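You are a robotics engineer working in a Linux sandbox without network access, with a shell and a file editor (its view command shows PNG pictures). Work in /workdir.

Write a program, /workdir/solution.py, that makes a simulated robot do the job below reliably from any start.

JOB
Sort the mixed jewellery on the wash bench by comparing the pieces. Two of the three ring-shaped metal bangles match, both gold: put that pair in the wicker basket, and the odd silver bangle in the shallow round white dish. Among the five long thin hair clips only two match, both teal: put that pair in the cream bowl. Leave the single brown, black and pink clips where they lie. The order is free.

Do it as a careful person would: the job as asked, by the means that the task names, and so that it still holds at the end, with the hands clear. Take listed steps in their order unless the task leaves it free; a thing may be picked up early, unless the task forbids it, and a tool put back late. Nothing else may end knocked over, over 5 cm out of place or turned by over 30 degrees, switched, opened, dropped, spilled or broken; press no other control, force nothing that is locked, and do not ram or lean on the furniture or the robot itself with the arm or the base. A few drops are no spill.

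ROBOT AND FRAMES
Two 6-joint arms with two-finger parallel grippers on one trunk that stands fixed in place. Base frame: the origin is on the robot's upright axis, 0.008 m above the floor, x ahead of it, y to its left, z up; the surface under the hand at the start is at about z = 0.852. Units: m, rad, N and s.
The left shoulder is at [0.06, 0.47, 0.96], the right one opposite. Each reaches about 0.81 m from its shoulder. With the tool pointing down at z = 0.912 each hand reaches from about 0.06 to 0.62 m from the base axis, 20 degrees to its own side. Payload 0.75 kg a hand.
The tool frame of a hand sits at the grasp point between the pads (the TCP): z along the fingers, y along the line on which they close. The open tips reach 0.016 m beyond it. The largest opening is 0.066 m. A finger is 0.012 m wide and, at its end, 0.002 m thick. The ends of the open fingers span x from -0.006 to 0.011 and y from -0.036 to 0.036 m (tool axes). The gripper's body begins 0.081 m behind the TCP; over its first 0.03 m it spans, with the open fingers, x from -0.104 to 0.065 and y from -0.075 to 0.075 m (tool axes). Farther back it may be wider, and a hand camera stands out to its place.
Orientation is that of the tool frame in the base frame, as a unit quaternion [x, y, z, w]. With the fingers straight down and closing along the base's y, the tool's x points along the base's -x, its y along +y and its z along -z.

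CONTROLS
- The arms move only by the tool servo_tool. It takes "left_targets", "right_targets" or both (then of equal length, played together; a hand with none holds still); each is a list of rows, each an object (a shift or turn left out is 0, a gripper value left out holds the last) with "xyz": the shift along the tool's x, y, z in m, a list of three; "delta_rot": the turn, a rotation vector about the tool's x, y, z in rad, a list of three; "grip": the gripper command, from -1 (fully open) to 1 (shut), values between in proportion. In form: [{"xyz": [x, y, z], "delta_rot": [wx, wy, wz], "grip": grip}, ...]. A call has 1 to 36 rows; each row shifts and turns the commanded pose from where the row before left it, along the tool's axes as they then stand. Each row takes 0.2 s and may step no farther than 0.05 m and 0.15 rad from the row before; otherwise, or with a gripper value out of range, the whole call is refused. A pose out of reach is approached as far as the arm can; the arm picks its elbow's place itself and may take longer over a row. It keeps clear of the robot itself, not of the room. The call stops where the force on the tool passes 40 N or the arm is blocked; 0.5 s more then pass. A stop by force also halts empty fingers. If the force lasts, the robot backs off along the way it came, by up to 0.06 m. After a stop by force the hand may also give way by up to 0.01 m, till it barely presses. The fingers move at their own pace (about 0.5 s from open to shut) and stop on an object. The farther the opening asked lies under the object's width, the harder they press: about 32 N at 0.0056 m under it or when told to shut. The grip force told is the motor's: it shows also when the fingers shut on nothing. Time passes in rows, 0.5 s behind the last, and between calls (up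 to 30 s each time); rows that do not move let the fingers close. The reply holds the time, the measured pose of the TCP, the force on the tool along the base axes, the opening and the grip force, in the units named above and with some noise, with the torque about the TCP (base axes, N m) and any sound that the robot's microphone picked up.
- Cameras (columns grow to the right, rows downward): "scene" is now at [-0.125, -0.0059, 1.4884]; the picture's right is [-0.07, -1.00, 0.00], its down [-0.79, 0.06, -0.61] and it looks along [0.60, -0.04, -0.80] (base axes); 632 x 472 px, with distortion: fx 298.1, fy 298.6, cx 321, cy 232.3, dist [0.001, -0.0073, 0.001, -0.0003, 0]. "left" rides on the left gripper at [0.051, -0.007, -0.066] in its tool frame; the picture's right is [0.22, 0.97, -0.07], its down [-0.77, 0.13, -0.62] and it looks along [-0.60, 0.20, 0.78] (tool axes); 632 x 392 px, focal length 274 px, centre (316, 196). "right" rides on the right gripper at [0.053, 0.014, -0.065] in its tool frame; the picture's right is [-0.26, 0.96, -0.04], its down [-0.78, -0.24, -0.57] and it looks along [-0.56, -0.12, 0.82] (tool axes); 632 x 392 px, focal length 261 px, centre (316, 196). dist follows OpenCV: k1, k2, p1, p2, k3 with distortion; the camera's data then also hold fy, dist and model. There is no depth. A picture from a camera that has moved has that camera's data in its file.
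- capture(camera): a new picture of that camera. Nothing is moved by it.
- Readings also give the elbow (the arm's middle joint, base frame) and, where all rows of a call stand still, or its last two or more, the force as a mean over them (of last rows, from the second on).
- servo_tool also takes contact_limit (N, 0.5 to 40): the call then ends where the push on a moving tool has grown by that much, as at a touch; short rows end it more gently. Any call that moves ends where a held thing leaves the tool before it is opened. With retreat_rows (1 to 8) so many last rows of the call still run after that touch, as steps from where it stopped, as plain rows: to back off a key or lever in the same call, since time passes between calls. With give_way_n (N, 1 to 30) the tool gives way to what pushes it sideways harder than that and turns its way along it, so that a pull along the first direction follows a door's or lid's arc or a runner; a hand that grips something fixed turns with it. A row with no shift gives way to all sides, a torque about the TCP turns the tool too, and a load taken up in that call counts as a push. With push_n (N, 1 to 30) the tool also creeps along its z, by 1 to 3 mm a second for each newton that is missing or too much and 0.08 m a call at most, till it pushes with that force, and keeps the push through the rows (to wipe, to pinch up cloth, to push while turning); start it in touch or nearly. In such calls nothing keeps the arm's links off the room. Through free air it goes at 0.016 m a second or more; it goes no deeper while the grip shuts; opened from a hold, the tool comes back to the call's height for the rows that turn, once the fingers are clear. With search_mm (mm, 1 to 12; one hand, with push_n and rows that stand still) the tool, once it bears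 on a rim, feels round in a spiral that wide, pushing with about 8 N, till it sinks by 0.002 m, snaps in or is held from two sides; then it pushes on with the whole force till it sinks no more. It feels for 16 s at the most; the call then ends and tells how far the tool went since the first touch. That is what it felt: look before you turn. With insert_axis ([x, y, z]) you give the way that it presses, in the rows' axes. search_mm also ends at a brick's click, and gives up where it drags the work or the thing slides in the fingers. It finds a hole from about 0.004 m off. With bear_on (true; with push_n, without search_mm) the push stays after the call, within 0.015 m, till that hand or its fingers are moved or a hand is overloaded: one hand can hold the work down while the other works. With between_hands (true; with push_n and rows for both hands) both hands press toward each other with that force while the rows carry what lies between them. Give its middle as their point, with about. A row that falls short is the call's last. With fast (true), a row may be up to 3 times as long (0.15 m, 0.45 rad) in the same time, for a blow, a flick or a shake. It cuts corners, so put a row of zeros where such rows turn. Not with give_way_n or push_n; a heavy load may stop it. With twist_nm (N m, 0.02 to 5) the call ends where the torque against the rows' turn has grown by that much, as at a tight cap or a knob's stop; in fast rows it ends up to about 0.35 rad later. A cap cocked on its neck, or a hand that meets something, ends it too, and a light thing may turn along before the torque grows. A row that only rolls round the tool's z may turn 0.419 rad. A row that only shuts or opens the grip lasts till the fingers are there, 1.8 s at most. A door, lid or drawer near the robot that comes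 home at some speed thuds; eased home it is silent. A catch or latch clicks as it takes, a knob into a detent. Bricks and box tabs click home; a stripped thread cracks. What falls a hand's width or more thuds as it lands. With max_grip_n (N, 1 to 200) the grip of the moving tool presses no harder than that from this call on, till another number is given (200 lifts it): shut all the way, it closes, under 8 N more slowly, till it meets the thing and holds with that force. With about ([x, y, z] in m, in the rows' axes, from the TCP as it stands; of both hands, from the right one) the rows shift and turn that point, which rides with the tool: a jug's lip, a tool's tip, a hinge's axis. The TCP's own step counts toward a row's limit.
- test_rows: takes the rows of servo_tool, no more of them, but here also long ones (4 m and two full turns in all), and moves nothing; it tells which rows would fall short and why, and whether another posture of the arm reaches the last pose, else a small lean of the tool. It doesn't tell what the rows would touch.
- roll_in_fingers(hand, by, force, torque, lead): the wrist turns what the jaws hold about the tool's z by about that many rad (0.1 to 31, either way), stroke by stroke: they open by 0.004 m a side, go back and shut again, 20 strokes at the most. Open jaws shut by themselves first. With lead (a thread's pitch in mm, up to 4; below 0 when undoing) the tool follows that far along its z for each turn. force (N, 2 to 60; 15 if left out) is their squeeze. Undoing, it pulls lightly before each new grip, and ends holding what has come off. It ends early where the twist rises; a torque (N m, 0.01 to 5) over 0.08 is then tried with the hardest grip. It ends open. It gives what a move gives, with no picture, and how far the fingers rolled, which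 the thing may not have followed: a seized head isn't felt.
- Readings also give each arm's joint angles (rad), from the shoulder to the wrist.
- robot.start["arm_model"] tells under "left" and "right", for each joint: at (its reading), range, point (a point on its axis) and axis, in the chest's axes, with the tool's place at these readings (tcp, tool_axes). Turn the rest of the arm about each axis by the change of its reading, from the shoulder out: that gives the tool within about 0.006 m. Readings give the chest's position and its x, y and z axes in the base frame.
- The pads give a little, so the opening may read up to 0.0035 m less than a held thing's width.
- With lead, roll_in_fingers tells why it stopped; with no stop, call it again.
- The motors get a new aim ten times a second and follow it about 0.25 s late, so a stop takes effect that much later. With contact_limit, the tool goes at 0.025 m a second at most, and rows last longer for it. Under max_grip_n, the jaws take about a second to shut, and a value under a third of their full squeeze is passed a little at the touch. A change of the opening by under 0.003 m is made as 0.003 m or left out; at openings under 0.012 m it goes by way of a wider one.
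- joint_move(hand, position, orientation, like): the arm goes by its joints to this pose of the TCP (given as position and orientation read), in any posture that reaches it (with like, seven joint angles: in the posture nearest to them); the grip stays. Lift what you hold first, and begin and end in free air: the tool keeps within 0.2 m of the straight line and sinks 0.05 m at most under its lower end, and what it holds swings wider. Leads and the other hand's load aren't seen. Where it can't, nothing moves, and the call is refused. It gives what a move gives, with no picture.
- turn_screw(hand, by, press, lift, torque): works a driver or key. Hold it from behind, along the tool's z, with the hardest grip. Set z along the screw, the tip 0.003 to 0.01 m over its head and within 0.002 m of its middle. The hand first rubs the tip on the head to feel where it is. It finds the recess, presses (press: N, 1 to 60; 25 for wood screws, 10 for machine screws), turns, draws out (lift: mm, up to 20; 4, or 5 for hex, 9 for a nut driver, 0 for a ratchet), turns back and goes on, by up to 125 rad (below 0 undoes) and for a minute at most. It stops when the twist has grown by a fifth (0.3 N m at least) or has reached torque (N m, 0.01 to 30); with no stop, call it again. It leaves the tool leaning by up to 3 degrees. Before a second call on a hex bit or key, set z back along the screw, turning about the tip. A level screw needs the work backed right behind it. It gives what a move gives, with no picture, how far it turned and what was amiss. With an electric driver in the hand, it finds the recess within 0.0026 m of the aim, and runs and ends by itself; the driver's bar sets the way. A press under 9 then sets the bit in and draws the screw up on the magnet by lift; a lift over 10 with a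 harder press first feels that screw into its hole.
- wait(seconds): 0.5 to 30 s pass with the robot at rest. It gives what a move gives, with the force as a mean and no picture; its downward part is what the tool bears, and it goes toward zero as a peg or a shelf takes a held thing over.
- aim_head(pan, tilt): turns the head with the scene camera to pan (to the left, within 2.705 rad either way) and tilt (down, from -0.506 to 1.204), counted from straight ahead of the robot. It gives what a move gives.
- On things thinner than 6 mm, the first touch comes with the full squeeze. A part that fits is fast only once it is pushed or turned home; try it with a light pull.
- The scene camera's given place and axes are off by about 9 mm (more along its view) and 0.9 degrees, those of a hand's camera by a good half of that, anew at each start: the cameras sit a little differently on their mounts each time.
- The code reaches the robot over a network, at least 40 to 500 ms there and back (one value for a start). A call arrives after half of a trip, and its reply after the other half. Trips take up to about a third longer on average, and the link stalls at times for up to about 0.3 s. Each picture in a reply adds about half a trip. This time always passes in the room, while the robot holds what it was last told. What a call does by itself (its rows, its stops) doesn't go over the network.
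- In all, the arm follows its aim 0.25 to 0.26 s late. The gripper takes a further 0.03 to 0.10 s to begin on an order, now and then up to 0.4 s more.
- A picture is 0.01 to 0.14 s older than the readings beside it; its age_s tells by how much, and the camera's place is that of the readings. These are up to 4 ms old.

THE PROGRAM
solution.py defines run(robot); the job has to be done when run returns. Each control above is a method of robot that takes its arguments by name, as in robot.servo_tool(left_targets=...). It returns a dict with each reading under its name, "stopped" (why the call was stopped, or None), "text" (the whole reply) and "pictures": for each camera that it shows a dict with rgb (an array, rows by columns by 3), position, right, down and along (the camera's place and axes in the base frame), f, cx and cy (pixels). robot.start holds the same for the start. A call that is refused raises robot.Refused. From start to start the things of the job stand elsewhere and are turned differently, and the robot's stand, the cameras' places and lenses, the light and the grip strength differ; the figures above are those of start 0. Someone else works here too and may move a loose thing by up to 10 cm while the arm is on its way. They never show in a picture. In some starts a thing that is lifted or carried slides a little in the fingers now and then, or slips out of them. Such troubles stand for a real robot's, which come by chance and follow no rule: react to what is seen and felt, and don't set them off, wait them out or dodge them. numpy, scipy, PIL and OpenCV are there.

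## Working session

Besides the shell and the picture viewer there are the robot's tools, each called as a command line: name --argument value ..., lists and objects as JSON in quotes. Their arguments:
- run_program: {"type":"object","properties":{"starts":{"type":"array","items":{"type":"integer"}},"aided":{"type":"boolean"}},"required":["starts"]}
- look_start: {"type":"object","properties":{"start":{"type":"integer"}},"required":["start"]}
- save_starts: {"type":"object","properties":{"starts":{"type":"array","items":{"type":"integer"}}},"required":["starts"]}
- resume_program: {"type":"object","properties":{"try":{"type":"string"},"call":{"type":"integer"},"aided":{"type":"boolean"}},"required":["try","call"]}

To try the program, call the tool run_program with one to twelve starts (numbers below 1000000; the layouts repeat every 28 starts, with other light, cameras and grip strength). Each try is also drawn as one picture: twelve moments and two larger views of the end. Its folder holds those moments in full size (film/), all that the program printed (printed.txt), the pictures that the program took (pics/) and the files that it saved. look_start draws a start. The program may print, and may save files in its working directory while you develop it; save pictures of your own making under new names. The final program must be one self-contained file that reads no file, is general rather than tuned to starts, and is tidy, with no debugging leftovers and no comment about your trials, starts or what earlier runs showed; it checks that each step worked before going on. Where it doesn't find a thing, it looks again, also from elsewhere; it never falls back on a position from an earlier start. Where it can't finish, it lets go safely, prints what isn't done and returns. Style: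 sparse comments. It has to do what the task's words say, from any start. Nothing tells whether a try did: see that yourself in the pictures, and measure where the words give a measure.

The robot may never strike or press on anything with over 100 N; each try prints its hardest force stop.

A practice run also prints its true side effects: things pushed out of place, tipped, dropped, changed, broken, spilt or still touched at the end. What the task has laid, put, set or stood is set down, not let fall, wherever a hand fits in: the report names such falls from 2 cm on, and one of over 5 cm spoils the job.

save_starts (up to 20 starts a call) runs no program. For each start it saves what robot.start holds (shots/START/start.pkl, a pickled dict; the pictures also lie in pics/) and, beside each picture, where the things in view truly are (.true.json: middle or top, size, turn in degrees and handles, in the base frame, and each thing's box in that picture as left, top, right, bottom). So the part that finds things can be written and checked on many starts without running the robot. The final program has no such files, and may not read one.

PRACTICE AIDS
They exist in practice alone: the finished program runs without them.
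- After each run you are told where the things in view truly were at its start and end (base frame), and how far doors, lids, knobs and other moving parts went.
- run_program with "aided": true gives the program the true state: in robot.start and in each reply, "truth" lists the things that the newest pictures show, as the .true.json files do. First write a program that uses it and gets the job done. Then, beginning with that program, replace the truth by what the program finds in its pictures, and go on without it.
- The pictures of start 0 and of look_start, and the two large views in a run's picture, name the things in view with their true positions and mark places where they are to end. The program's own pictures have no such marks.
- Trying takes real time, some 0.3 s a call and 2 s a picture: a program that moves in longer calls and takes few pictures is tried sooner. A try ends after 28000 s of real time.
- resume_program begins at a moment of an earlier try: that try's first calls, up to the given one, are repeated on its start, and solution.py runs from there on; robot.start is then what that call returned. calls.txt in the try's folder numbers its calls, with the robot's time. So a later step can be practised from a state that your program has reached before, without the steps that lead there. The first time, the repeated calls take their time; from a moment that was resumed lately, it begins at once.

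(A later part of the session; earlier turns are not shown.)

```bash
cd /workdir && cat src/b_plan.py
```

```text
HOVER = 0.028
STAND_OFF = 0.08


@dataclass
class Hold:
    """How a piece sits in the hand: its pose seen from the fingertips, in tool axes."""
    kind: str
    pitch: float
    offset: np.ndarray

    def points(self):
        return outline(Thing(self.kind, np.zeros(3))) @ (turn(1, self.pitch) @ DOWN).T + self.offset


@dataclass
class Grasp:
    arm: "Arm"
    tip: np.ndarray  # in the piece's frame, as are the axes
    axes: np.ndarray
    opening: float
    hold: Hold
    cost: float

    def pose(self, piece):
        return piece.pos + turn(2, piece.yaw) @ self.tip, turn(2, piece.yaw) @ self.axes


class Space:
    """Signed distance to all that stands on the bench around a place."""

    def __init__(self, heights, middle):
        points = patch(middle * [1, 1, 0], 0.2, CELL)
        heights = heights[cell_of(points)]
        solid = np.where(heights > FLOOR + 0.001, heights, -1)[..., None] > CELL * np.arange(64)
        solid[0, 0, 0] = True
        self.corner = points[0, 0]
        self.field = CELL * np.where(solid, 0.5 - ndimage.distance_transform_edt(solid),
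                                     ndimage.distance_transform_edt(~solid) - 0.5).astype(np.float32)

    def clearance(self, tips, axes, points):
        index = (tips[:, :, None] + axes @ points.T - self.corner[:, None]) / CELL
        return ndimage.map_coordinates(self.field, index.swapaxes(0, 1), order=1, cval=0.1).min(1)


def crowding(clearance):
    return (np.maximum(0, 0.012 - clearance) / 0.006) ** 2 + 0.4 * np.maximum(0, 1 - clearance / 0.03)


def tool_axes(yaw, pitch, roll):
    """Fingers down, pitched about their closing line (camera underneath) and rolled across it."""
    return turn(2, yaw) @ DOWN @ turn(0, roll) @ turn(1, -pitch)


def stand_off(tip, axes):
    return tip - STAND_OFF * axes[..., 2] + 0.012 * UP


def plan_release(arm, hold, spots, space):
    """The cheapest pose (cost, tip, axes) from which a held piece settles on one of the spots."""
    ring = hold.kind != "teal"
    yaw, slope, roll, lift, spot = lattice(
        np.radians(np.arange(0, 360, 15)), np.radians([0, -8, 8]), np.radians([0, -8, 8, -16, 16]),
        [0.002, 0.006, 0.010, 0.014, 0.020], np.arange(len(spots))).T
    axes = tool_axes(yaw, hold.pitch + slope, roll)
    fall = lift + (RING_OUT * np.hypot(slope, roll) if ring else 0.3 * CLIP_LENGTH * np.abs(slope))
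    tips = spots[spot.astype(int)] + UP * fall[:, None] - axes @ hold.offset
    cost = arm.approach_strain(tips, axes) + (fall / 0.009) ** 2 + (np.hypot(slope, roll) / 0.4) ** 2
    body, piece = arm.body(release_opening(hold.kind)), hold.points()
    best = (np.inf, None, None)
    order = np.argsort(cost)
    for batch in np.array_split(order, len(order) // 400 + 1):
        if cost[batch[0]] >= best[0]:
            break
        room = np.minimum(space.clearance(tips[batch], axes[batch], body),
                          space.clearance(tips[batch], axes[batch], piece) + 0.006)
        total = cost[batch] + crowding(room)
        if total.min() < best[0]:
            best = (total.min(), tips[batch[total.argmin()]], axes[batch[total.argmin()]])
    return best


def grasp_options(arm, piece, space):
    """The cheapest grasp for each way of holding a piece: a bangle by its wall, a clip across its middle."""
    ring = piece.kind != "teal"
    yaw, roll = lattice(np.radians(np.arange(0, 360, 15 if ring else 180)), np.radians([0, -8, 8, -16, 16, -24, 24])).T
    offsets = lattice([0], [-RING_MID, RING_MID], [0]) if ring else lattice([0, -0.01, 0.01, -0.02, 0.02, -0.03, 0.03], [0], [0])
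    frame = turn(2, piece.yaw)
    options = []
    for offset, pitch in itertools.product(offsets, np.radians([0, -10, 10, -20, 20, 28, 35, 41, 47])):
        axes = tool_axes(yaw, pitch + 0 * yaw, roll)
        # A pitched finger bears on a bangle's wall behind its tip.
        to_piece = offset - [0.008 * np.sin(pitch) * ring, 0, 0]
        corner = 0.005 * abs(np.sin(pitch))
        grasps = []
        for opening in ((0.026, 0.020) if ring else (0.032, 0.023)):
            rise = corner + (opening / 2 + 0.002) * np.abs(np.sin(roll))
            lateral = np.outer((rise - 0.006) * np.tan(roll), [0, 1, 0])
            tips = (turn(2, yaw) @ (lateral - to_piece)[..., None])[..., 0] + UP * rise[:, None]
            placed, turned, body = piece.pos + tips @ frame.T, frame @ axes, arm.body(opening)
            room = np.min([space.clearance(at, turned, body)
                           for at in (placed, placed + HOVER * UP, stand_off(placed, turned))], 0)
            room = np.minimum(room, placed[:, 2] + (turned[:, 2] @ body[body[:, 2] < -0.06].T).min(1))
            cost = (arm.approach_strain(placed, turned) + crowding(room) + (pitch / 0.65) ** 2 + (roll / 0.3) ** 2
                    + (offset[0] / 0.025) ** 2 + 0.5 * (opening < 0.025))
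            hold = Hold(piece.kind, pitch, turn(1, pitch) @ DOWN @ (to_piece - UP * corner))
            grasps.append(Grasp(arm, tips[cost.argmin()], axes[cost.argmin()], opening, hold, cost.min()))
        options.append(min(grasps, key=lambda grasp: grasp.cost))
    return [grasp for grasp in options if np.isfinite(grasp.cost)]


def plan_transfer(arms, piece, spots, heights):
    """The grasp that is cheapest together with its release on one of the spots, or None."""
    here, there = Space(heights, piece.pos), Space(heights, spots.mean(0))
    options = [grasp for arm in arms for grasp in grasp_options(arm, piece, here)]
    best = None
    for grasp in sorted(options, key=lambda grasp: grasp.cost):
        if best and grasp.cost >= best.cost:
            break
        grasp.cost += plan_release(grasp.arm, grasp.hold, spots, there)[0]
        if grasp.cost < (best.cost if best else np.inf):
            best = grasp
    return best


def release_opening(kind):
    return 0.020 if kind == "teal" else 0.014


def resting_spots(vessel, occupied):
    """Where a piece may come to rest in a vessel; the first of a pair leaves room for the second."""
    if vessel.kind == "basket":
        local = lattice(np.array([-0.04, 0.04]) * vessel.scale, [0, -0.012, 0.012], [FLOOR])
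        return vessel.pos + local @ turn(2, vessel.yaw).T
    if vessel.kind == "bowl":
        return vessel.pos + UP * CLIP_REST["bowl"] + (circle(6) * 0.011 if occupied else np.zeros((1, 3)))
    return vessel.pos[None] + UP * (FLOOR if vessel.kind == "dish" else 0.0)


class Blocked(Exception):
    """A move ended before its goal."""


class Arm:
    """One arm, moved by the point between its fingertips, in the bench frame."""

    def __init__(self, robot, side, origin):
        self.robot, self.side, self.origin = robot, side, origin
        model = robot.start["arm_model"][side]
        shoulder, elbow, wrist = np.array(model["point"])[[1, 3, 5]]
        self.shoulder = shoulder + robot.start["chest position"]
        self.span = np.linalg.norm(elbow - shoulder) + np.linalg.norm(wrist - elbow)
        self.hand = np.linalg.norm(model["tcp"] - wrist) + TIP[2]
        self.note(robot.start)
        self.aim = (self.tcp, self.axes)
        camera = View(robot.start["pictures"][side], 0)
        self.camera_axes = camera.axes @ self.axes
        self.camera_pos = (camera.pos - self.tcp) @ self.axes
        self.camera_shift = np.zeros(3)
        self.hold = None
        self.parked = False
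        self.calibrated = False

    def note(self, reply):
        self.tcp = np.array(reply[self.side + "_position"])
        self.axes = Rotation.from_quat(reply[self.side + "_orientation"]).as_matrix()
        self.opening = reply[self.side + "_opening"]
        self.elbow = np.array(reply[self.side + "_elbow"])
        self.push = reply[self.side + "_wrist_force"][2]

    @property
    def tip(self):
        return self.tcp + self.axes @ TIP - self.origin

    @property
    def aimed_tip(self):
        return self.aim[0] + self.aim[1] @ TIP - self.origin

    def body(self, opening):
        """Points on the hand's surface in tool axes, seen from between the fingertips."""
        parts = []
        for back in (0, 0.007, 0.014, 0.022, 0.031, 0.042, 0.054, 0.07):
            width, thickness = min(0.005 + 0.36 * back, 0.026), min(0.002 + 0.45 * back, 0.027)
            parts.append(lattice([-width, 0, width], np.array([-1, 1]) * (opening / 2 + thickness), [-back]))
            parts.append(lattice([-width, width], np.array([-1, 1]) * (opening / 2 + 0.08 * back), [-back]))
        camera = self.camera_pos + self.camera_shift - 0.009 * self.camera_axes[2] - TIP
        parts += [lattice([-0.023, 0.02], np.linspace(-0.075, 0.075, 7), [-0.092]),
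                  lattice([-0.035, 0.032], np.linspace(-0.075, 0.075, 5), [-0.118]),
                  lattice([-0.11, -0.085, -0.06], [-0.025, 0.025], [-0.112]),
                  lattice([-0.035, 0.035], [-0.035, 0.035], [-0.16, -0.21]),
                  camera + lattice(*[[-0.009, 0.009]] * 3) @ self.camera_axes]
        return np.vstack(parts)

    def hulls(self):
        """Point sets whose hulls hold the fingers, the hand, the forearm and what is held."""
        body = self.body(self.opening)
        parts = [body[body[:, 2] > -0.071], body[body[:, 2] < -0.069]] + ([self.hold.points()] if self.hold else [])
        joints = np.array([self.tip - self.hand * self.axes[:, 2], self.elbow - self.origin])
        return [self.tip + part @ self.axes.T for part in parts] + [np.vstack(joints[:, None] + lattice(*[[-0.03, 0.03]] * 3))]

    def to_wrist(self, tips, axes):
        return tips + self.origin - self.hand * axes[..., 2] - self.shoulder

    def strain(self, tips, axes):
        """Cost of poses for the arm: it grows toward the joints' limits and is infinite beyond."""
        wrist = self.to_wrist(tips, axes)
        stretch = np.linalg.norm(wrist, axis=1)
        heading = np.arctan2(wrist[:, 1], wrist[:, 0])
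        slope = np.arcsin(wrist[:, 2] / stretch) - np.arccos(np.minimum(stretch / self.span, 1))
        forearm = (turn(2, heading) @ turn(1, -slope))[..., 0]
        bend = np.arccos(np.clip((forearm * axes[..., 2]).sum(1), -1, 1))
        hinge = np.cross(forearm, axes[..., 2])
        twist = np.abs(np.arctan2((hinge * axes[..., 0]).sum(1), (hinge * axes[..., 1]).sum(1)))
        able = (stretch < self.span - 0.008) & (bend > 0.3) & (bend < 2.1) & (twist < 2.7)
        return np.where(able, (np.maximum(0, stretch - self.span + 0.06) / 0.03) ** 2 + 0.08 * twist ** 2, np.inf)

    def approach_strain(self, tips, axes):
        return np.maximum(self.strain(tips + HOVER * UP, axes), self.strain(stand_off(tips, axes), axes))

    def coordinates(self, tip, axes):
        """A pose as tip, lean and yaw, with the yaw on the side that the wrist can turn to."""
        hinge = np.cross(-UP, axes[:, 2])
        lean = hinge * np.arccos(np.clip(-axes[2, 2], -1, 1)) / max(np.linalg.norm(hinge), 1e-9)
        level = Rotation.from_rotvec(-lean).as_matrix() @ axes @ DOWN
        wrist = self.to_wrist(tip, axes)
        heading = np.arctan2(wrist[1], wrist[0])
        return np.r_[tip, lean, heading + wrap(np.arctan2(level[1, 0], level[0, 0]) - heading)]

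    def within_reach(self, tip, axes):
        wrist = self.to_wrist(tip, axes)
        farthest = np.sqrt(max((self.span - 0.006) ** 2 - wrist[2] ** 2, 0.01))
        return tip - wrist * [1, 1, 0] * max(0.0, 1 - farthest / np.hypot(*wrist[:2]))

    def send(self, poses, opening=None):
        rows = []
        for tip, axes in poses:
            tcp = tip + self.origin - axes @ TIP
            spin = Rotation.from_matrix(self.aim[1].T @ axes).as_rotvec()
            count = int(max(np.linalg.norm(tcp - self.aim[0]) / 0.045, np.linalg.norm(spin) / 0.148)) + 1
            for k in range(count):
                facing = self.aim[1] @ Rotation.from_rotvec(spin * k / count).as_matrix()
                rows.append({"xyz": ((tcp - self.aim[0]) @ facing / count).tolist(), "delta_rot": (spin / count).tolist()})
            self.aim = (tcp, axes)
        if opening is not None:
            rows = [dict(row, grip=float(np.clip(1 - 2 * opening / FULL_OPEN, -1, 1))) for row in rows]
        self.parked = False
        for first in range(0, len(rows), 36):
            try:
                reply = self.robot.servo_tool(**{self.side + "_targets": rows[first:first + 36]})
                self.note(reply)
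            except self.robot.Refused as refusal:
                reply = {"stopped": f"refused: {refusal}"}
            if reply["stopped"]:
                self.aim = (self.tcp, self.axes)
                raise Blocked(reply["stopped"])

    def move(self, tip, axes, opening=None, over=None, step=0.03):
        """Goes straight to a pose, or, given a height map, over whatever stands in the way."""
        start, end = self.coordinates(self.aimed_tip, self.aim[1]), self.coordinates(tip, axes)
        count = int(max(np.linalg.norm((end - start)[:3]) / step, np.linalg.norm((end - start)[3:]) / 0.13)) + 1
        path = np.linspace(start, end, count + 1)
        tips, turns = path[:, :3], Rotation.from_rotvec(path[:, 3:6]).as_matrix() @ turn(2, path[:, 6]) @ DOWN
        poses = list(zip(tips, turns))[1:]
        if over is not None:
            body = self.body(max(self.opening, opening or 0))
            points = tips[:, None] + np.vstack([body, self.hold.points() if self.hold else body]) @ turns.swapaxes(1, 2)
            lift = (cv2.dilate(over, disc(0.012 / CELL))[cell_of(points)] + 0.028 - points[..., 2]).max(1)
            lift = np.maximum(ndimage.maximum_filter1d(lift, 3), 0)
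            if lift.any():
                poses = list(zip(tips + UP * lift[:, None], turns)) + poses[-1:]
        self.send([(self.within_reach(*pose), pose[1]) for pose in poses], opening)

    def shift(self, by, opening=None):
        self.send([(self.aimed_tip + by, self.aim[1])], opening)

    def centre(self, tip):
        """Works off the sideways lag of the soft joints."""
        for _ in range(3):
            error = (tip - self.tip) * [1, 1, 0]
            if np.linalg.norm(error) < 0.0015 or apart(self.aimed_tip + error, tip) > 0.02:
                break
            self.shift(error)

    def lower(self, tip, beyond):
        """Steps down to a place, or as far beyond it, and ends bearing lightly on whatever it meets."""
        stalled, free_push = 0.0, None
        for _ in range(30):
            height = self.tip[2]
            if height < tip[2] - beyond + 0.001:
                break
            step = float(np.clip(height - tip[2] - 0.005, 0.0025, 0.008))
            drift = np.clip(0.6 * (tip - self.tip) * [1, 1, 0], -0.002, 0.002) * (stalled == 0 and apart(tip, self.tip) > 0.0015)
            self.shift(drift - UP * step)
            sunk = height - self.tip[2]
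            if sunk > 0.5 * step and (free_push is None or self.push < free_push + 6):
                stalled, free_push = 0.0, self.push
                continue
            stalled += max(step - sunk, 0.001)
            if free_push is None:
                met = stalled > 0.018 or self.push > 22
            else:
                met = stalled > 0.008 or self.push - free_push > (3 if stalled > 0.0035 else 9)
            if met:
                self.shift(UP * 0.8 * stalled)
                return True
        return False

    def withdraw(self):
        tip, axes = self.aimed_tip, self.aim[1]
        rise = [tip + UP * height for height in (0.01, 0.022, HOVER + 0.01)]
        back = np.linspace(rise[-1], stand_off(tip, axes) + 0.01 * UP, 4)[1:]
        self.send([(self.within_reach(point, axes), axes) for point in rise + list(back)])

    def grip(self, opening, sink=0.0):
        self.send([(self.aimed_tip - UP * sink * part, self.aim[1]) for part in (0, 1, 1)], opening)

    def look(self):
        """A hand camera picture in the bench frame, with the fingers and what they hold masked."""
        picture = self.robot.capture(camera=self.side)["pictures"][self.side]
        view = View(picture, self.axes @ self.camera_shift - self.origin)
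        self.tcp = np.array(picture["position"]) - self.axes @ self.camera_pos
        view.hide([self.tcp - self.origin + ((FINGER + [0, self.opening / 2, 0]) * [1, side, 1]) @ self.axes.T
                   for side in (1, -1)], 4)
        if self.hold:
            view.hide([self.tip + self.hold.points() @ self.axes.T], 8)
        return view

    def calibrate(self):
        """Finds how the hand camera really sits from where it sees the open fingers."""
        best = 0.0
        for _ in range(3):
            self.grip(FULL_OPEN)
            view = View(self.robot.capture(camera=self.side)["pictures"][self.side], 0)
            shift, score = camera_error(view, self.tcp, self.axes, self.opening)
            dev("calibrate", self.side, shift, score)  # DEV
            if score > best:
                best, self.camera_shift, self.camera_pos = score, shift, (view.pos - self.tcp) @ self.axes
            if score > 0.4:
                break
            self.shift(np.array([0.03, 0.0, 0.0]))
        self.calibrated = True
```

```bash
cd /workdir && cat src/c_job.py; cat src/z_dev.py; cat dev/build.sh
```

```text
class Sorter:
    def __init__(self, robot):
        self.robot = robot
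        self.frame = Frame(np.array(robot.start["pictures"]["scene"]["position"]))
        self.arms = [Arm(robot, side, self.frame.origin) for side in ("left", "right")]
        self.bench = Bench()
        self.surveyed = None
        self.failures = []

    def sort(self):
        for _ in range(24):
            try:
                if not self.advance():
                    break
            except Blocked as reason:
                print("A move ended early:", reason)
                self.recover()

    def advance(self):
        """Looks at the bench and deals with one piece; tells whether there was anything to do."""
        self.survey()
        for arm in self.arms:
            if self.holds(arm):
                self.deliver(arm, self.home_of(arm.hold))
                return True
        piece = self.next_piece() or self.search()
        if piece:
            self.failures.append(piece.pos)
            if self.transfer(piece):
                self.failures.pop()
        return bool(piece)

    def finish(self):
        for arm in self.arms:
            for _ in range(3):
                try:
                    self.put_aside(arm)
                    self.park(arm)
                    break
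                except Blocked:
                    self.recover()
        for kind in WANTED:
            if self.bench.missing(kind):
                print(f"Not done: {self.bench.missing(kind)} {NAME[kind]} not seen in the {HOME_OF[kind]}.")
        if not any(map(self.bench.missing, WANTED)):
            print("All five pieces are sorted.")

    def recover(self):
        for arm in self.arms:
            if not arm.parked:
                with contextlib.suppress(Blocked):
                    arm.withdraw()

    def park(self, arm):
        if not arm.parked:
            tip = np.array([0.25, 0.45 * np.sign(arm.shoulder[1]), 0.21]) - arm.origin * [1, 1, 0]
            arm.move(tip, DOWN, None if arm.hold else FULL_OPEN, over=self.bench.heights(), step=0.04)
            if not arm.calibrated:
                arm.calibrate()
            arm.parked = True

    def clear_way(self, arm):
        for other in self.arms:
            if other is not arm:
                self.park(other)

    def scene(self):
        view = View(self.robot.capture(camera="scene")["pictures"]["scene"], -UP * NOMINAL_BENCH_Z)
        view.hide([hull for arm in self.arms if not arm.parked for hull in arm.hulls()], 4)
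        return view

    def has_moved(self, thing):
        """Whether a thing has left its place since the last survey; None if an arm hides it."""
        return is_changed(self.surveyed, self.scene(), thing)

    def survey(self):
        for arm in self.arms:
            self.park(arm)
        for pan, tilt in ((0.0, 0.85), (0.25, 0.95), (-0.25, 0.75)):
            if len(self.bench.vessels) < 3:
                self.robot.aim_head(pan=pan, tilt=tilt)
            self.surveyed = self.scene()
            self.bench.read(self.surveyed)
            if len(self.bench.vessels) == 3:
                break
        dev("survey", *self.bench.vessels.values(), *self.bench.loose)  # DEV

    def home_of(self, piece):
        return self.bench.vessels.get(HOME_OF[piece.kind])

    def setbacks(self, piece):
        return sum(apart(piece.pos, place) < 0.025 for place in self.failures)

    def next_piece(self):
        pieces = [piece for piece in self.bench.loose
                  if self.home_of(piece) and self.bench.missing(piece.kind) and self.setbacks(piece) < 4]
        return min(pieces, default=None,
                   key=lambda piece: (self.setbacks(piece) // 2, ["gold", "teal", "silver"].index(piece.kind), -piece.score))

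    def search(self):
        """Looks with the hands into the vessels, behind them and elsewhere, till a missing piece shows."""
        bench = self.bench
        for stray in bench.loose:
            if stray.score > 0.7 and not self.setbacks(stray):
                self.failures.append(stray.pos)
                bench.stored = [piece for piece in bench.stored if piece.kind != stray.kind]
        homes = [bench.vessels[HOME_OF[kind]] for kind in sorted(WANTED, key=bench.missing, reverse=True)
                 if HOME_OF[kind] in bench.vessels]
        spots = [home.pos + [ahead, 0, 0] for home in homes for ahead in (0.0, 0.11)]
        for spot in spots + list(lattice([0.30, 0.47], [-0.45, -0.25, 0.25, 0.45], [0.0])):
            if self.next_piece() or not any(bench.missing(kind) and HOME_OF[kind] in bench.vessels for kind in WANTED):
                break
            view, area = self.look_down_on(spot), patch(spot, 0.13, CELL)
            rings = [ring for ring in find_rings(view, area, 0.015) if ring.score > 0.62]
            clips = [clip for clip in find_clips(view, bench.ground(area))
                     if clip.score > 0.45 and not bench.stands_up(view, clip)]
            for piece in rings + clips:
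                piece.close = True
            dev("search", spot, *rings, *clips)  # DEV
            bench.add(rings + clips)
        return self.next_piece()

    def look_down_on(self, spot):
        """A hand camera picture of a place, from as steeply above as an arm can get."""
        self.frame.centre_on(spot)
        yaw, pitch = np.radians(lattice(np.arange(0, 360, 20), np.arange(-50, 51, 10))).T
        axes = tool_axes(yaw, pitch, 0 * yaw)
        sight = axes @ [-0.3, 0, 0.954]
        options = []
        for arm in self.arms:
            tips = spot + sight * 0.23 / sight[:, 2:] - axes @ (arm.camera_pos - TIP)
            cost = arm.strain(tips, axes) + 10 * (1 + sight[:, 2])
            options.append((cost.min(), arm, tips[cost.argmin()], axes[cost.argmin()]))
        cost, arm, tip, axes = min(options, key=lambda option: option[0])
        if np.isfinite(cost):
            self.clear_way(arm)
            arm.move(tip, axes, FULL_OPEN, over=self.bench.heights())
        return arm.look()

    def spots_in(self, target):
        return resting_spots(target, any(HOME_OF[piece.kind] == target.kind for piece in self.bench.stored))

    def plan(self, piece, heights):
        """A grasp and where it takes the piece: home, or else to a place where the other hand can go on."""
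        home = self.home_of(piece)
        grasp = plan_transfer(self.arms, piece, self.spots_in(home), heights)
        if not grasp:
            for place in self.bench.free_places(heights):
                if plan_transfer(self.arms, Thing(piece.kind, place.pos), self.spots_in(home), heights):
                    grasp = plan_transfer(self.arms, piece, self.spots_in(place), heights)
                    if grasp:
                        return grasp, place
        return grasp, home

    def transfer(self, piece):
        self.frame.centre_on(piece.pos)
        for _ in range(4):
            heights = self.bench.heights(without=piece)
            grasp, target = self.plan(piece, heights)
            if not grasp:
                return False
            dev("grasp", piece, grasp.arm.side, np.degrees(grasp.hold.pitch), np.degrees(np.arcsin(grasp.axes[2, 1])), grasp.opening, grasp.cost, target.kind)  # DEV
            self.clear_way(grasp.arm)
            tip, axes = grasp.pose(piece)
            grasp.arm.move(stand_off(tip, axes), axes, grasp.opening, over=heights)
            expected = self.frame.origin + outline(piece)
            if not self.sight_piece(grasp.arm, piece):
                return False
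            if apart(self.frame.origin + outline(piece), expected).max() < 0.015:
                return self.pick(piece, grasp) and self.deliver(grasp.arm, target)
        return False

    @staticmethod
    def spot(view, piece, reach, depth=0.0):
        """The piece as a picture shows it near its expected place, or None."""
        if piece.kind == "teal":
            found = find_clips(view, patch(piece.pos, reach + 0.05, CELL))
        else:
            found = [ring for ring in find_rings(view, patch(piece.pos, reach, CELL if reach > 0.04 else 0.002), depth)
                     if ring.score > 0.5]
        dev("spot", *found)  # DEV
        return min((other for other in found if apart(other.pos, piece.pos) < reach), default=None,
                   key=lambda other: apart(other.pos, piece.pos) - 0.1 * other.score
                   + 0.05 * abs(wrap(other.yaw - piece.yaw, np.pi)))

    def sight_piece(self, arm, piece):
        """Checks from close up that a piece is there and is what it seemed, and lines up on it."""
        seen = self.spot(arm.look(), piece, 0.055, 0.015)
        if not seen:
            self.bench.loose.remove(piece)
            return False
        if seen.kind != piece.kind and not piece.close and not -0.3 < seen.tint < 0.0:
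            self.bench.loose.remove(piece)
            self.bench.add([replace(seen, pos=piece.pos, close=True)])
            return False
        # A large offset is the cameras' error only if the scene camera still sees the piece in its place.
        if apart(seen.pos, piece.pos) > 0.015 and not piece.close and self.has_moved(piece) is not False:
            self.park(arm)
            if self.has_moved(piece):
                return False
        self.frame.line_up(piece, seen)
        return True

    def pick(self, piece, grasp):
        arm = grasp.arm
        tip, axes = grasp.pose(piece)
        arm.move(tip + HOVER * UP, axes, step=0.02)
        for _ in range(3):
            arm.centre(tip)
            seen = self.spot(arm.look(), piece, 0.02, 0.01)
            if not seen:
                arm.withdraw()
                return False
            self.frame.line_up(piece, seen)
            tip, axes = grasp.pose(piece)
            if apart(tip, arm.tip) < 0.004:
                break
        arm.move(arm.aimed_tip, axes)
        met = arm.lower(tip, 0.015)
        dev("touch", met, arm.tip - tip)  # DEV
        if met:
            self.frame.origin[2] += np.clip(arm.tip[2] - tip[2], -0.009, 0.005)
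        width = CLIP_WIDTH if piece.kind == "teal" else RING_OUT - RING_IN
        if arm.tip[2] < tip[2] + 0.007:
            arm.grip(0.0, sink=(grasp.opening - width) / 2 * abs(axes[2, 1]))
        dev("shut", arm.opening)  # DEV
        if 0.4 * width < arm.opening < width + 0.008:
            arm.hold = grasp.hold
            self.bench.loose.remove(piece)
            if not piece.close:
                self.frame.fix(piece.pos)
        else:
            arm.grip(grasp.opening)
        arm.withdraw()
        return self.holds(arm)

    @staticmethod
    def holds(arm):
        if arm.hold and arm.opening < 0.0012:
            print(f"The {NAME[arm.hold.kind]} slipped out of the fingers.")
            dev("LOST")  # DEV
            arm.hold = None
        return bool(arm.hold)

    def deliver(self, arm, target):
        for _ in range(4):
            if self.place(arm, target):
                return True
            if not arm.hold:
                return False
            self.survey()
            again = self.bench.vessels.get(target.kind, target)
            target = replace(again, close=apart(again.pos, target.pos) < 0.004)
        self.put_aside(arm)
        return False

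    def put_aside(self, arm):
        for place in self.bench.free_places(self.bench.heights()):
            if self.holds(arm):
                self.place(arm, place)

    def place(self, arm, target):
        """Sets the held piece down in a vessel or on the bench."""
        self.frame.centre_on(target.pos)
        hold, heights, spots = arm.hold, self.bench.heights(), self.spots_in(target)
        cost, tip, axes = plan_release(arm, hold, spots, Space(heights, target.pos))
        if not np.isfinite(cost):
            return False
        dev("release", cost, tip + axes @ hold.offset - target.pos, np.degrees(np.arcsin(axes[2, :2])))  # DEV
        arm.move(stand_off(tip, axes), axes, over=heights)
        if not self.holds(arm) or self.is_gone(target):
            return False
        if target.kind in RIM_RADIUS:
            shift, score = rim_shift(arm.look(), target)
            dev("rim", shift, score)  # DEV
            self.frame.origin += 0.5 * shift * (score > 0.5)
        arm.move(tip + HOVER * UP, axes, step=0.02)
        arm.centre(tip)
        if not self.holds(arm) or self.is_gone(target):
            arm.withdraw()
            return False
        met = arm.lower(tip, 0.0 if target.kind in RIM_RADIUS else 0.012)
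        dev("set", met, arm.tip - tip, arm.opening)  # DEV
        arm.hold = None
        arm.grip(release_opening(hold.kind))
        arm.withdraw()
        resting = Thing(hold.kind, (tip + axes @ hold.offset) * [1, 1, 0] + UP * spots[0, 2])
        return target.kind == "bench" or self.confirm(arm, resting)

    def is_gone(self, target):
        return target.kind != "bench" and not target.close and self.has_moved(target)

    def confirm(self, arm, resting):
        """Checks that one more piece now lies in the vessel."""
        arm.grip(FULL_OPEN)
        view, missing = arm.look(), self.bench.missing(resting.kind)
        if resting.kind == "teal":
            found = find_clips(view, patch(resting.pos, 0.07, CELL))
        else:
            found = [ring for ring in [self.spot(view, resting, 0.035, 0.01)] if ring]
        dev("confirm", *found)  # DEV
        self.bench.add([piece for piece in (replace(other, kind=resting.kind) for other in found) if self.bench.is_home(piece)])
        return self.bench.missing(resting.kind) < missing


def run(robot):
    sorter = Sorter(robot)
    try:
        sorter.sort()
    finally:
        sorter.finish()


import pickle as _pickle, time as _time
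np.set_printoptions(precision=4, suppress=True, linewidth=220)
_LOG, _MOVES, _STATE = [], [], {"t": 0, "out": None}


def _fmt(x):
    if isinstance(x, Thing):
        return "<%s %.3f,%.3f,%.3f y%d k%.2f s%.2f t%.2f>" % (x.kind, *x.pos, np.degrees(x.yaw), x.scale, x.score, x.tint)
    return "%.4g" % x if isinstance(x, (float, np.floating)) else str(x)


def dev(*args):
    line = "%6.1f " % _STATE["t"] + " ".join(_fmt(a) for a in args)
    if _STATE["out"]:
        _STATE["out"].write(line + "\n"); _STATE["out"].flush()
    elif _STATE.get("echo"):
        print(line)


class _Spy:
    def __init__(self, robot):
        self.robot, self.start, self.Refused, self.last, self.n = robot, robot.start, robot.Refused, robot.start, 0

    def aim_head(self, **kw):
        return self.robot.aim_head(**kw)

    def servo_tool(self, **kw):
        r = self.last = self.robot.servo_tool(**kw)
        _STATE["t"] = r["t"]
        h = "left" if "left_targets" in kw else "right"
        arm = _STATE["sorter"].arms[h == "right"]
        _MOVES.append((r["t"], h, r[h + "_position"], r[h + "_orientation"], r[h + "_opening"], bool(arm.hold),
                       [t for t in r.get("truth") or [] if t["name"] in ("bangle", "hair clip") and "centre" in t]))
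        R = Rotation.from_quat(r[h + "_orientation"]).as_matrix()
        dev("    .", h[0], len(kw[h + "_targets"]), r[h + "_position"] + R @ TIP, "lag", np.round((r[h + "_position"] - arm.aim[0]) * 1000, 1),
            "F", r[h + "_wrist_force"], r[h + "_opening"], "elb", r[h + "_joint angles"][3], r["stopped"] or "")
        return r

    def capture(self, camera):
        r = self.robot.capture(camera=camera)
        s = _STATE["sorter"]
        arm = s.arms[camera == "right"]
        _LOG.append(dict(cam=camera, t=_STATE["t"], truth=r.get("truth"), pic={k: v for k, v in r["pictures"][camera].items() if k != "rgb"},
                         origin=s.frame.origin.copy(), shift=arm.camera_shift, campos=arm.camera_pos, axes=arm.axes, opening=arm.opening,
                         hold=arm.hold and dict(arm.hold.__dict__), parked=[a.parked for a in s.arms],
                         vessels={k: dict(v.__dict__) for k, v in s.bench.vessels.items()}))
        near = [t for t in r.get("truth") or [] if t["name"] in ("bangle", "hair clip", "salts bowl", "spare soap dish") and "centre" in t
                and camera != "scene" and np.linalg.norm((t["centre"] - arm.tcp)[:2]) < 0.11]
        dev("  pic", len(_LOG) - 1, camera, *["{%s %.3f,%.3f,%.3f y%d t%d}" % (t["name"][-4:], *(np.r_[t["centre"][:2], t["foot_top_z"][0]] - s.frame.origin), t["yaw"], t["tilt"]) for t in near])
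        return r


_run, _init = run, Sorter.__init__


def _spy_init(self, robot):
    _STATE["sorter"] = self
    _init(self, robot)


Sorter.__init__ = _spy_init


def run(robot):
    _STATE["out"] = open("dev.txt", "w")
    try:
        _run(_Spy(robot))
    finally:
        _pickle.dump(_LOG, open("log.pkl", "wb"))
        _pickle.dump(_MOVES, open("moves.pkl", "wb"))
cd /workdir
cat src/a_see.py src/b_plan.py src/c_job.py src/z_dev.py > dev/sol.py
if [ "$1" = final ]; then cat src/a_see.py src/b_plan.py src/c_job.py | grep -v '# DEV' > solution.py; else cp dev/sol.py solution.py; fi
python3 -m py_compile solution.py
```

```bash
cd /workdir && sed -n 328,375p src/a_see.py; grep -v '    \.' runs/009_start1/dev.txt | grep -v 'scene$\|line_up' | cut -c1-260
```

```text
            score, offset, yaw = best_box(value, step, half, 0.012, yaw + np.radians(np.arange(-4, 5)))
            clip = Thing("teal", middle + offset, yaw, score=score)
            if score < 0.3 or value[on_clip(clip, points, 0)].mean() < 0.25:
                break
            centre_clip(clip, points, value)
            clip.tint = float(np.median(view.at(view.blue - view.log[..., 1], points[on_clip(clip, points, 0) & (value > 0)] + lift)))
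            clips.append(clip)
    return sorted(clips, key=lambda clip: -clip.score)


def on_clip(clip, points, margin):
    local = np.abs((points - clip.pos) @ turn(2, clip.yaw))
    return (local[..., 0] < CLIP_LENGTH / 2 + margin) & (local[..., 1] < CLIP_WIDTH / 2 + margin)


def centre_clip(clip, points, value):
    """Lays a clip's axis on the middle line of its teal strip and notes the strip's length."""
    axes = turn(2, clip.yaw)
    local = (points - clip.pos) @ axes
    strip = np.abs(local[..., 1]) < 0.015
    slices = []
    for along in np.arange(-0.042, 0.043, 0.006):
        cut = strip & (np.abs(local[..., 0] - along) < 0.003)
        if cut.any() and np.abs(value[cut]).mean() > 0.85 and 0.2 < (value[cut] > 0).mean() < 0.8:
            slices.append((along, local[..., 1][cut & (value > 0)].mean()))
    if len(slices) >= 5:
        along, across = np.array(slices).T
        slope = np.median([(across[j] - across[i]) / (along[j] - along[i])
                           for i, j in itertools.combinations(range(len(along)), 2)])
        clip.pos = clip.pos + axes[:, 1] * np.median(across - slope * along)
        clip.yaw += np.arctan(slope)


def rim_contrast(view, places, radii, gap):
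    """How clearly circles part a pale inside from a darker outside."""
    out = circle(40)
    pale = np.dstack([view.blue, view.seen])
    inner, outer, deep = (view.at(pale, places[:, None] + out * radius[:, None, None])
                          for radius in (radii - gap, radii + gap, radii * 0.75))
    seen = inner[..., 1] * outer[..., 1] > 0.98
    inside = np.where(deep[..., 1] > 0.99, np.minimum(inner[..., 0], deep[..., 0] + 0.4), inner[..., 0])
    return (np.tanh((inside - outer[..., 0]) / 0.35) * seen).mean(1) / np.maximum(0.15 + 0.85 * seen.mean(1), 0.45)


def find_rims(view, area, kind, count):
    """Pale round vessels of about the size of the given kind that stand at the places of a grid."""
    step, lift, radius = area[1, 0, 0] - area[0, 0, 0], UP * RIM_HEIGHT[kind], RIM_RADIUS[kind]
    coarse = np.array([rim_contrast(view, row + lift, np.full(len(row), radius), 0.011) for row in area])
   4.0   pic 0 left
   4.0 calibrate left [-0.0003  0.0007 -0.0025] 0.7591
   8.1   pic 1 right
   8.1 calibrate right [-0.0001 -0.0056  0.0036] 0.8091
   8.1 survey <bowl 0.382,-0.143,0.000 y0 k1.01 s0.92 t-0.00> <dish 0.618,0.033,0.000 y0 k1.02 s0.97 t-0.00> <basket 0.403,0.039,-0.000 y-9 k1.07 s0.61 t0.00> <gold 0.325,0.292,0.000 y0 k1.00 s0.90 t-0.58> <gold 0.426,0.275,0.000 y0 k1.00 s0.89 t-0.54> <silver
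   8.1 grasp <gold 0.325,0.292,0.000 y0 k1.00 s0.90 t-0.58> left 10 0 0.026 0.2731 basket
  13.7   pic 3 left {ngle 0.314,0.286,-0.003 y-37 t0} {clip 0.393,0.328,-0.003 y-15 t0}
  13.7 spot <gold 0.316,0.284,-0.005 y0 k1.00 s0.86 t-0.44>
  16.5   pic 4 left {ngle 0.322,0.293,0.002 y-37 t0}
  16.5 spot <gold 0.323,0.292,0.001 y0 k1.00 s0.77 t-0.77>
  24.1 touch True [0.0013 0.0001 0.0022]
  25.6 shut 0.0062
  27.5 release 0.1401 [0.0442 0.0051 0.008 ] [-10.   0.]
  30.2 ncc basket 0.9796 0.8392
  32.8 ncc basket 0.9892 0.6741
  42.2 set True [ 0.0016 -0.0018 -0.0008] 0.0059
  47.7   pic 7 left {ngle 0.446,0.047,0.005 y-65 t0}
  47.7 spot <gold 0.448,0.044,0.005 y0 k1.00 s0.69 t-0.64>
  47.7 confirm <gold 0.448,0.044,0.005 y0 k1.00 s0.69 t-0.64>
  51.2 survey <bowl 0.382,-0.143,0.000 y0 k1.01 s0.92 t-0.00> <dish 0.619,0.033,0.000 y0 k1.00 s0.97 t-0.00> <basket 0.403,0.039,-0.000 y-8 k1.07 s0.61 t0.00> <gold 0.426,0.274,0.000 y0 k1.00 s0.89 t-0.55> <silver 0.551,-0.117,0.000 y0 k1.00 s0.84 t-0.06> <tea
  51.2 grasp <gold 0.426,0.274,0.000 y0 k1.00 s0.89 t-0.55> left 10 0 0.026 0.2773 basket
  55.5   pic 9 left {ngle 0.422,0.275,-0.001 y8 t0} {clip 0.404,0.335,-0.001 y-15 t0}
  55.5 spot <gold 0.425,0.275,-0.003 y0 k1.00 s0.85 t-0.48>
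  59.3   pic 10 left {ngle 0.422,0.275,0.002 y8 t0} {clip 0.404,0.335,0.002 y-15 t0}
  59.3 spot <gold 0.424,0.274,0.001 y0 k1.00 s0.77 t-0.55>
  66.9 touch True [ 0.0011 -0.0005  0.0019]
  68.4 shut 0.0035
  70.3 release 0.2044 [-0.0407  0.0182  0.008 ] [-10.   0.]
  72.8 ncc basket 0.9367 0.4875
  75.5 ncc basket 0.9565 0.3452
  84.0 set True [ 0.0004 -0.0003 -0.0015] 0.0035
  89.6   pic 13 left {ngle 0.367,0.059,0.005 y6 t0} {ngle 0.448,0.047,0.005 y-65 t0}
  89.6 spot <gold 0.370,0.056,0.004 y0 k1.00 s0.81 t-0.24>
  89.6 confirm <gold 0.370,0.056,0.004 y0 k1.00 s0.81 t-0.24>
  93.2 survey <bowl 0.382,-0.143,0.000 y0 k1.01 s0.92 t-0.00> <dish 0.619,0.033,0.000 y0 k1.00 s0.97 t-0.00> <basket 0.403,0.041,-0.000 y-9 k1.07 s0.60 t0.00> <silver 0.551,-0.117,0.000 y0 k1.00 s0.84 t-0.06> <teal 0.273,-0.299,0.000 y98 k1.00 s0.81 t0.03> <te
  93.2 grasp <teal 0.273,-0.299,0.000 y98 k1.00 s0.81 t0.03> right 0 0 0.032 0.9062 bowl
  98.3   pic 15 right {clip 0.266,-0.292,-0.001 y-80 t0}
  98.3 spot <teal 0.266,-0.292,0.000 y103 k1.00 s0.58 t0.05>
 101.9   pic 16 right {clip 0.273,-0.299,-0.001 y-80 t0}
 101.9 spot <teal 0.272,-0.295,0.000 y103 k1.00 s0.69 t0.04>
 104.9   pic 17 right {clip 0.274,-0.303,-0.001 y-80 t0}
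 104.9 spot <teal 0.274,-0.299,0.000 y102 k1.00 s0.65 t0.04>
 114.2 touch True [ 0.0013  0.0009 -0.0008]
 120.8 survey <bowl 0.382,-0.143,0.000 y0 k1.01 s0.92 t-0.00> <dish 0.618,0.033,0.000 y0 k1.02 s0.97 t-0.00> <basket 0.403,0.041,-0.000 y-9 k1.07 s0.61 t0.00> <silver 0.551,-0.118,0.000 y0 k1.00 s0.85 t-0.06> <teal 0.270,-0.300,0.000 y98 k1.00 s0.80 t0.03> <te
 120.8 grasp <teal 0.270,-0.300,0.000 y98 k1.00 s0.80 t0.03> right 0 0 0.032 0.9034 bowl
 125.8   pic 19 right {clip 0.262,-0.292,-0.001 y-81 t0}
 125.8 spot <teal 0.263,-0.292,0.000 y101 k1.00 s0.61 t0.05>
 128.6   pic 20 right {clip 0.269,-0.300,-0.001 y-81 t0}
 128.6 spot <teal 0.269,-0.296,0.000 y101 k1.00 s0.70 t0.04>
 131.6   pic 21 right {clip 0.269,-0.304,-0.001 y-81 t0}
 131.6 spot <teal 0.270,-0.301,0.000 y101 k1.00 s0.65 t0.04>
 140.0 touch True [ 0.0008  0.0008 -0.0009]
 146.5 survey <bowl 0.382,-0.143,0.000 y0 k1.01 s0.92 t-0.00> <dish 0.618,0.033,0.000 y0 k1.02 s0.97 t-0.00> <basket 0.403,0.041,-0.000 y-9 k1.07 s0.60 t0.00> <silver 0.551,-0.118,0.000 y0 k1.00 s0.85 t-0.06> <teal 0.262,-0.298,0.000 y98 k1.00 s0.80 t0.03> <te
 146.5 grasp <teal 0.464,-0.314,0.000 y79 k1.00 s0.72 t0.04> right -20 0 0.032 1.653 bowl
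 150.8   pic 23 right {clip 0.452,-0.304,-0.001 y74 t0}
 150.8 spot <teal 0.455,-0.306,0.000 y77 k1.00 s0.54 t0.07>
 153.5   pic 24 right {clip 0.462,-0.312,-0.001 y74 t0}
 153.5 spot <teal 0.465,-0.313,0.000 y77 k1.00 s0.64 t0.07>
 162.1 touch True [ 0.0007 -0.0009  0.001 ]
 163.6 shut 0.0113
 165.5 release 0.9355 [0.    0.    0.028] [20.  0.]
 167.7 ncc bowl 0.9163 0.5624
 167.7   pic 26 right {clip 0.364,-0.120,0.111 y117 t1} {clip 0.295,-0.174,-0.001 y-100 t0} {bowl 0.380,-0.143,-0.001 y-132 t0}
 167.7 rim [ 0.0005 -0.004  -0.003 ] 0.6026
 176.4 set False [-0.0003 -0.0003  0.0005] 0.0113
 181.1   pic 28 right {clip 0.379,-0.142,0.024 y117 t2} {clip 0.295,-0.172,0.001 y-100 t0} {bowl 0.380,-0.141,0.001 y-132 t0}
 181.1 confirm <teal 0.382,-0.144,0.026 y120 k1.00 s0.56 t0.06>
 185.6 survey <bowl 0.381,-0.143,0.000 y0 k1.03 s0.91 t-0.00> <dish 0.619,0.033,0.000 y0 k1.02 s0.97 t-0.00> <basket 0.403,0.041,-0.000 y-9 k1.07 s0.60 t0.00> <silver 0.551,-0.117,0.000 y0 k1.00 s0.85 t-0.06> <teal 0.262,-0.298,0.000 y98 k1.00 s0.80 t0.03>
 185.6 grasp <silver 0.551,-0.117,0.000 y0 k1.00 s0.85 t-0.06> right 47 0 0.026 9.221 dish
 191.1   pic 30 right {ngle 0.547,-0.116,-0.001 y15 t0}
 191.1 spot <silver 0.562,-0.122,-0.006 y0 k1.00 s0.73 t0.11>
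 194.1   pic 31 right {ngle 0.537,-0.111,0.006 y15 t0}
 194.1 spot <silver 0.553,-0.115,-0.001 y0 k1.00 s0.67 t0.23>
 201.7 touch True [0.0037 0.0019 0.0073]
 203.2 shut 0.0035
 205.1 release 7.154 [0.     0.     0.0145] [-54.2114  -8.    ]
 207.6   pic 33 right {ngle 0.547,0.023,0.058 y-8 t12} {dish 0.610,0.033,-0.001 y-158 t0}
 207.6 rim [ 0.0055 -0.0065 -0.004 ] 0.4753
 214.5 set False [ 0.0001  0.0003 -0.0011] 0.0035
 219.6   pic 35 right {ngle 0.614,0.033,0.004 y-6 t0} {dish 0.610,0.033,-0.001 y-158 t0}
 219.6 spot <silver 0.625,0.025,0.001 y0 k1.00 s0.56 t0.01>
 219.6 confirm <silver 0.625,0.025,0.001 y0 k1.00 s0.56 t0.01>
 223.6 survey <bowl 0.381,-0.143,0.000 y0 k1.03 s0.91 t-0.00> <dish 0.615,0.033,0.000 y0 k1.04 s0.93 t0.00> <basket 0.386,0.041,0.000 y168 k1.05 s0.56 t0.00> <teal 0.262,-0.298,0.000 y98 k1.00 s0.80 t0.03>
 223.6 grasp <teal 0.262,-0.298,0.000 y98 k1.00 s0.80 t0.03> right 0 0 0.032 3.706 bowl
 231.2   pic 37 right {clip 0.257,-0.298,-0.001 y-81 t0}
 231.2 spot <teal 0.259,-0.299,0.000 y102 k1.00 s0.52 t0.05>
 233.9   pic 38 right {clip 0.260,-0.298,-0.001 y-81 t0}
 233.9 spot <teal 0.261,-0.294,0.000 y102 k1.00 s0.59 t0.03>
 243.2 touch True [-0.0001  0.0006 -0.0016]
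 249.3 shut 0.0257
 256.3 survey <bowl 0.381,-0.143,0.000 y0 k1.03 s0.91 t-0.00> <dish 0.615,0.033,0.000 y0 k1.04 s0.94 t0.00> <basket 0.386,0.041,0.000 y168 k1.05 s0.56 t0.00> <teal 0.261,-0.298,0.000 y98 k1.00 s0.80 t0.03>
 256.3 grasp <teal 0.261,-0.298,0.000 y98 k1.00 s0.80 t0.03> right 0 0 0.032 3.705 bowl
 263.8   pic 40 right {clip 0.257,-0.298,-0.001 y-81 t0}
 263.8 spot <teal 0.259,-0.298,0.000 y102 k1.00 s0.52 t0.05>
 265.8   pic 41 right {clip 0.260,-0.298,-0.001 y-81 t0}
 265.8 spot <teal 0.261,-0.296,0.000 y102 k1.00 s0.59 t0.03>
 275.1 touch True [ 0.0005 -0.     -0.0015]
 281.2 shut 0.0285
 288.0 survey <bowl 0.381,-0.143,0.000 y0 k1.03 s0.91 t-0.00> <dish 0.615,0.033,0.000 y0 k1.04 s0.94 t0.00> <basket 0.386,0.041,0.000 y168 k1.05 s0.56 t0.00> <teal 0.261,-0.298,0.000 y98 k1.00 s0.80 t0.03>
 292.1   pic 43 right {clip 0.376,-0.143,0.022 y117 t2} {clip 0.292,-0.173,-0.001 y-100 t0} {bowl 0.377,-0.142,-0.001 y-132 t0}
 292.1 search [ 0.3813 -0.1433  0.    ] <teal 0.380,-0.149,0.026 y121 k1.00 s0.85 t0.06>
 296.9   pic 44 right {bowl 0.379,-0.141,-0.001 y-132 t0}
 296.9 search [ 0.4913 -0.1433  0.    ] <teal 0.381,-0.157,0.026 y115 k1.00 s0.57 t0.04>
 304.1   pic 45 left {ngle 0.356,0.058,0.005 y4 t0} {ngle 0.437,0.045,0.005 y-67 t0}
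 304.1 search [0.3861 0.0408 0.    ] <gold 0.358,0.057,-0.005 y0 k1.00 s0.83 t-0.63> <gold 0.443,0.048,0.004 y0 k1.00 s0.74 t-0.53>
 306.5   pic 46 left {ngle 0.439,0.045,0.005 y-67 t0}
 306.5 search [0.4961 0.0408 0.    ] <gold 0.440,0.042,-0.002 y0 k1.00 s0.82 t-0.59> <silver 0.612,0.037,0.003 y0 k1.00 s0.74 t0.03> <gold 0.362,0.054,0.003 y0 k1.00 s0.70 t-0.72>
 316.6   pic 47 left {ngle 0.442,0.045,0.005 y-67 t0} {ngle 0.614,0.033,0.004 y-6 t0} {dish 0.610,0.033,-0.001 y-158 t0}
 316.6 search [0.6146 0.0326 0.    ] <silver 0.623,0.028,-0.009 y0 k1.00 s0.74 t0.01>
 318.9   pic 48 left {ngle 0.616,0.034,0.004 y-6 t0} {dish 0.612,0.034,-0.001 y-158 t0}
 318.9 search [0.7246 0.0326 0.    ] <silver 0.618,0.025,0.003 y0 k1.00 s0.86 t0.04>
 327.7   pic 49 right {clip 0.364,-0.380,-0.001 y91 t0}
 327.7 search [ 0.3  -0.45  0.  ]
 330.5   pic 50 right {clip 0.375,-0.146,0.022 y117 t2} {clip 0.258,-0.297,-0.001 y-81 t0} {clip 0.291,-0.176,-0.001 y-100 t0} {bowl 0.376,-0.145,-0.001 y-132 t0}
 330.5 search [ 0.3  -0.25  0.  ] <teal 0.371,-0.150,0.026 y122 k1.00 s0.66 t0.05>
 335.5   pic 51 left
 335.5 search [0.3  0.25 0.  ]
 338.4   pic 52 left
 338.4 search [0.3  0.45 0.  ]
 343.1   pic 53 right
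 343.1 search [ 0.47 -0.45  0.  ]
 346.1   pic 54 right
 346.1 search [ 0.47 -0.25  0.  ]
 351.8   pic 55 left {clip 0.405,0.334,-0.001 y-15 t0}
 351.8 search [0.47 0.25 0.  ]
 354.4   pic 56 left
 354.4 search [0.47 0.45 0.  ]
```

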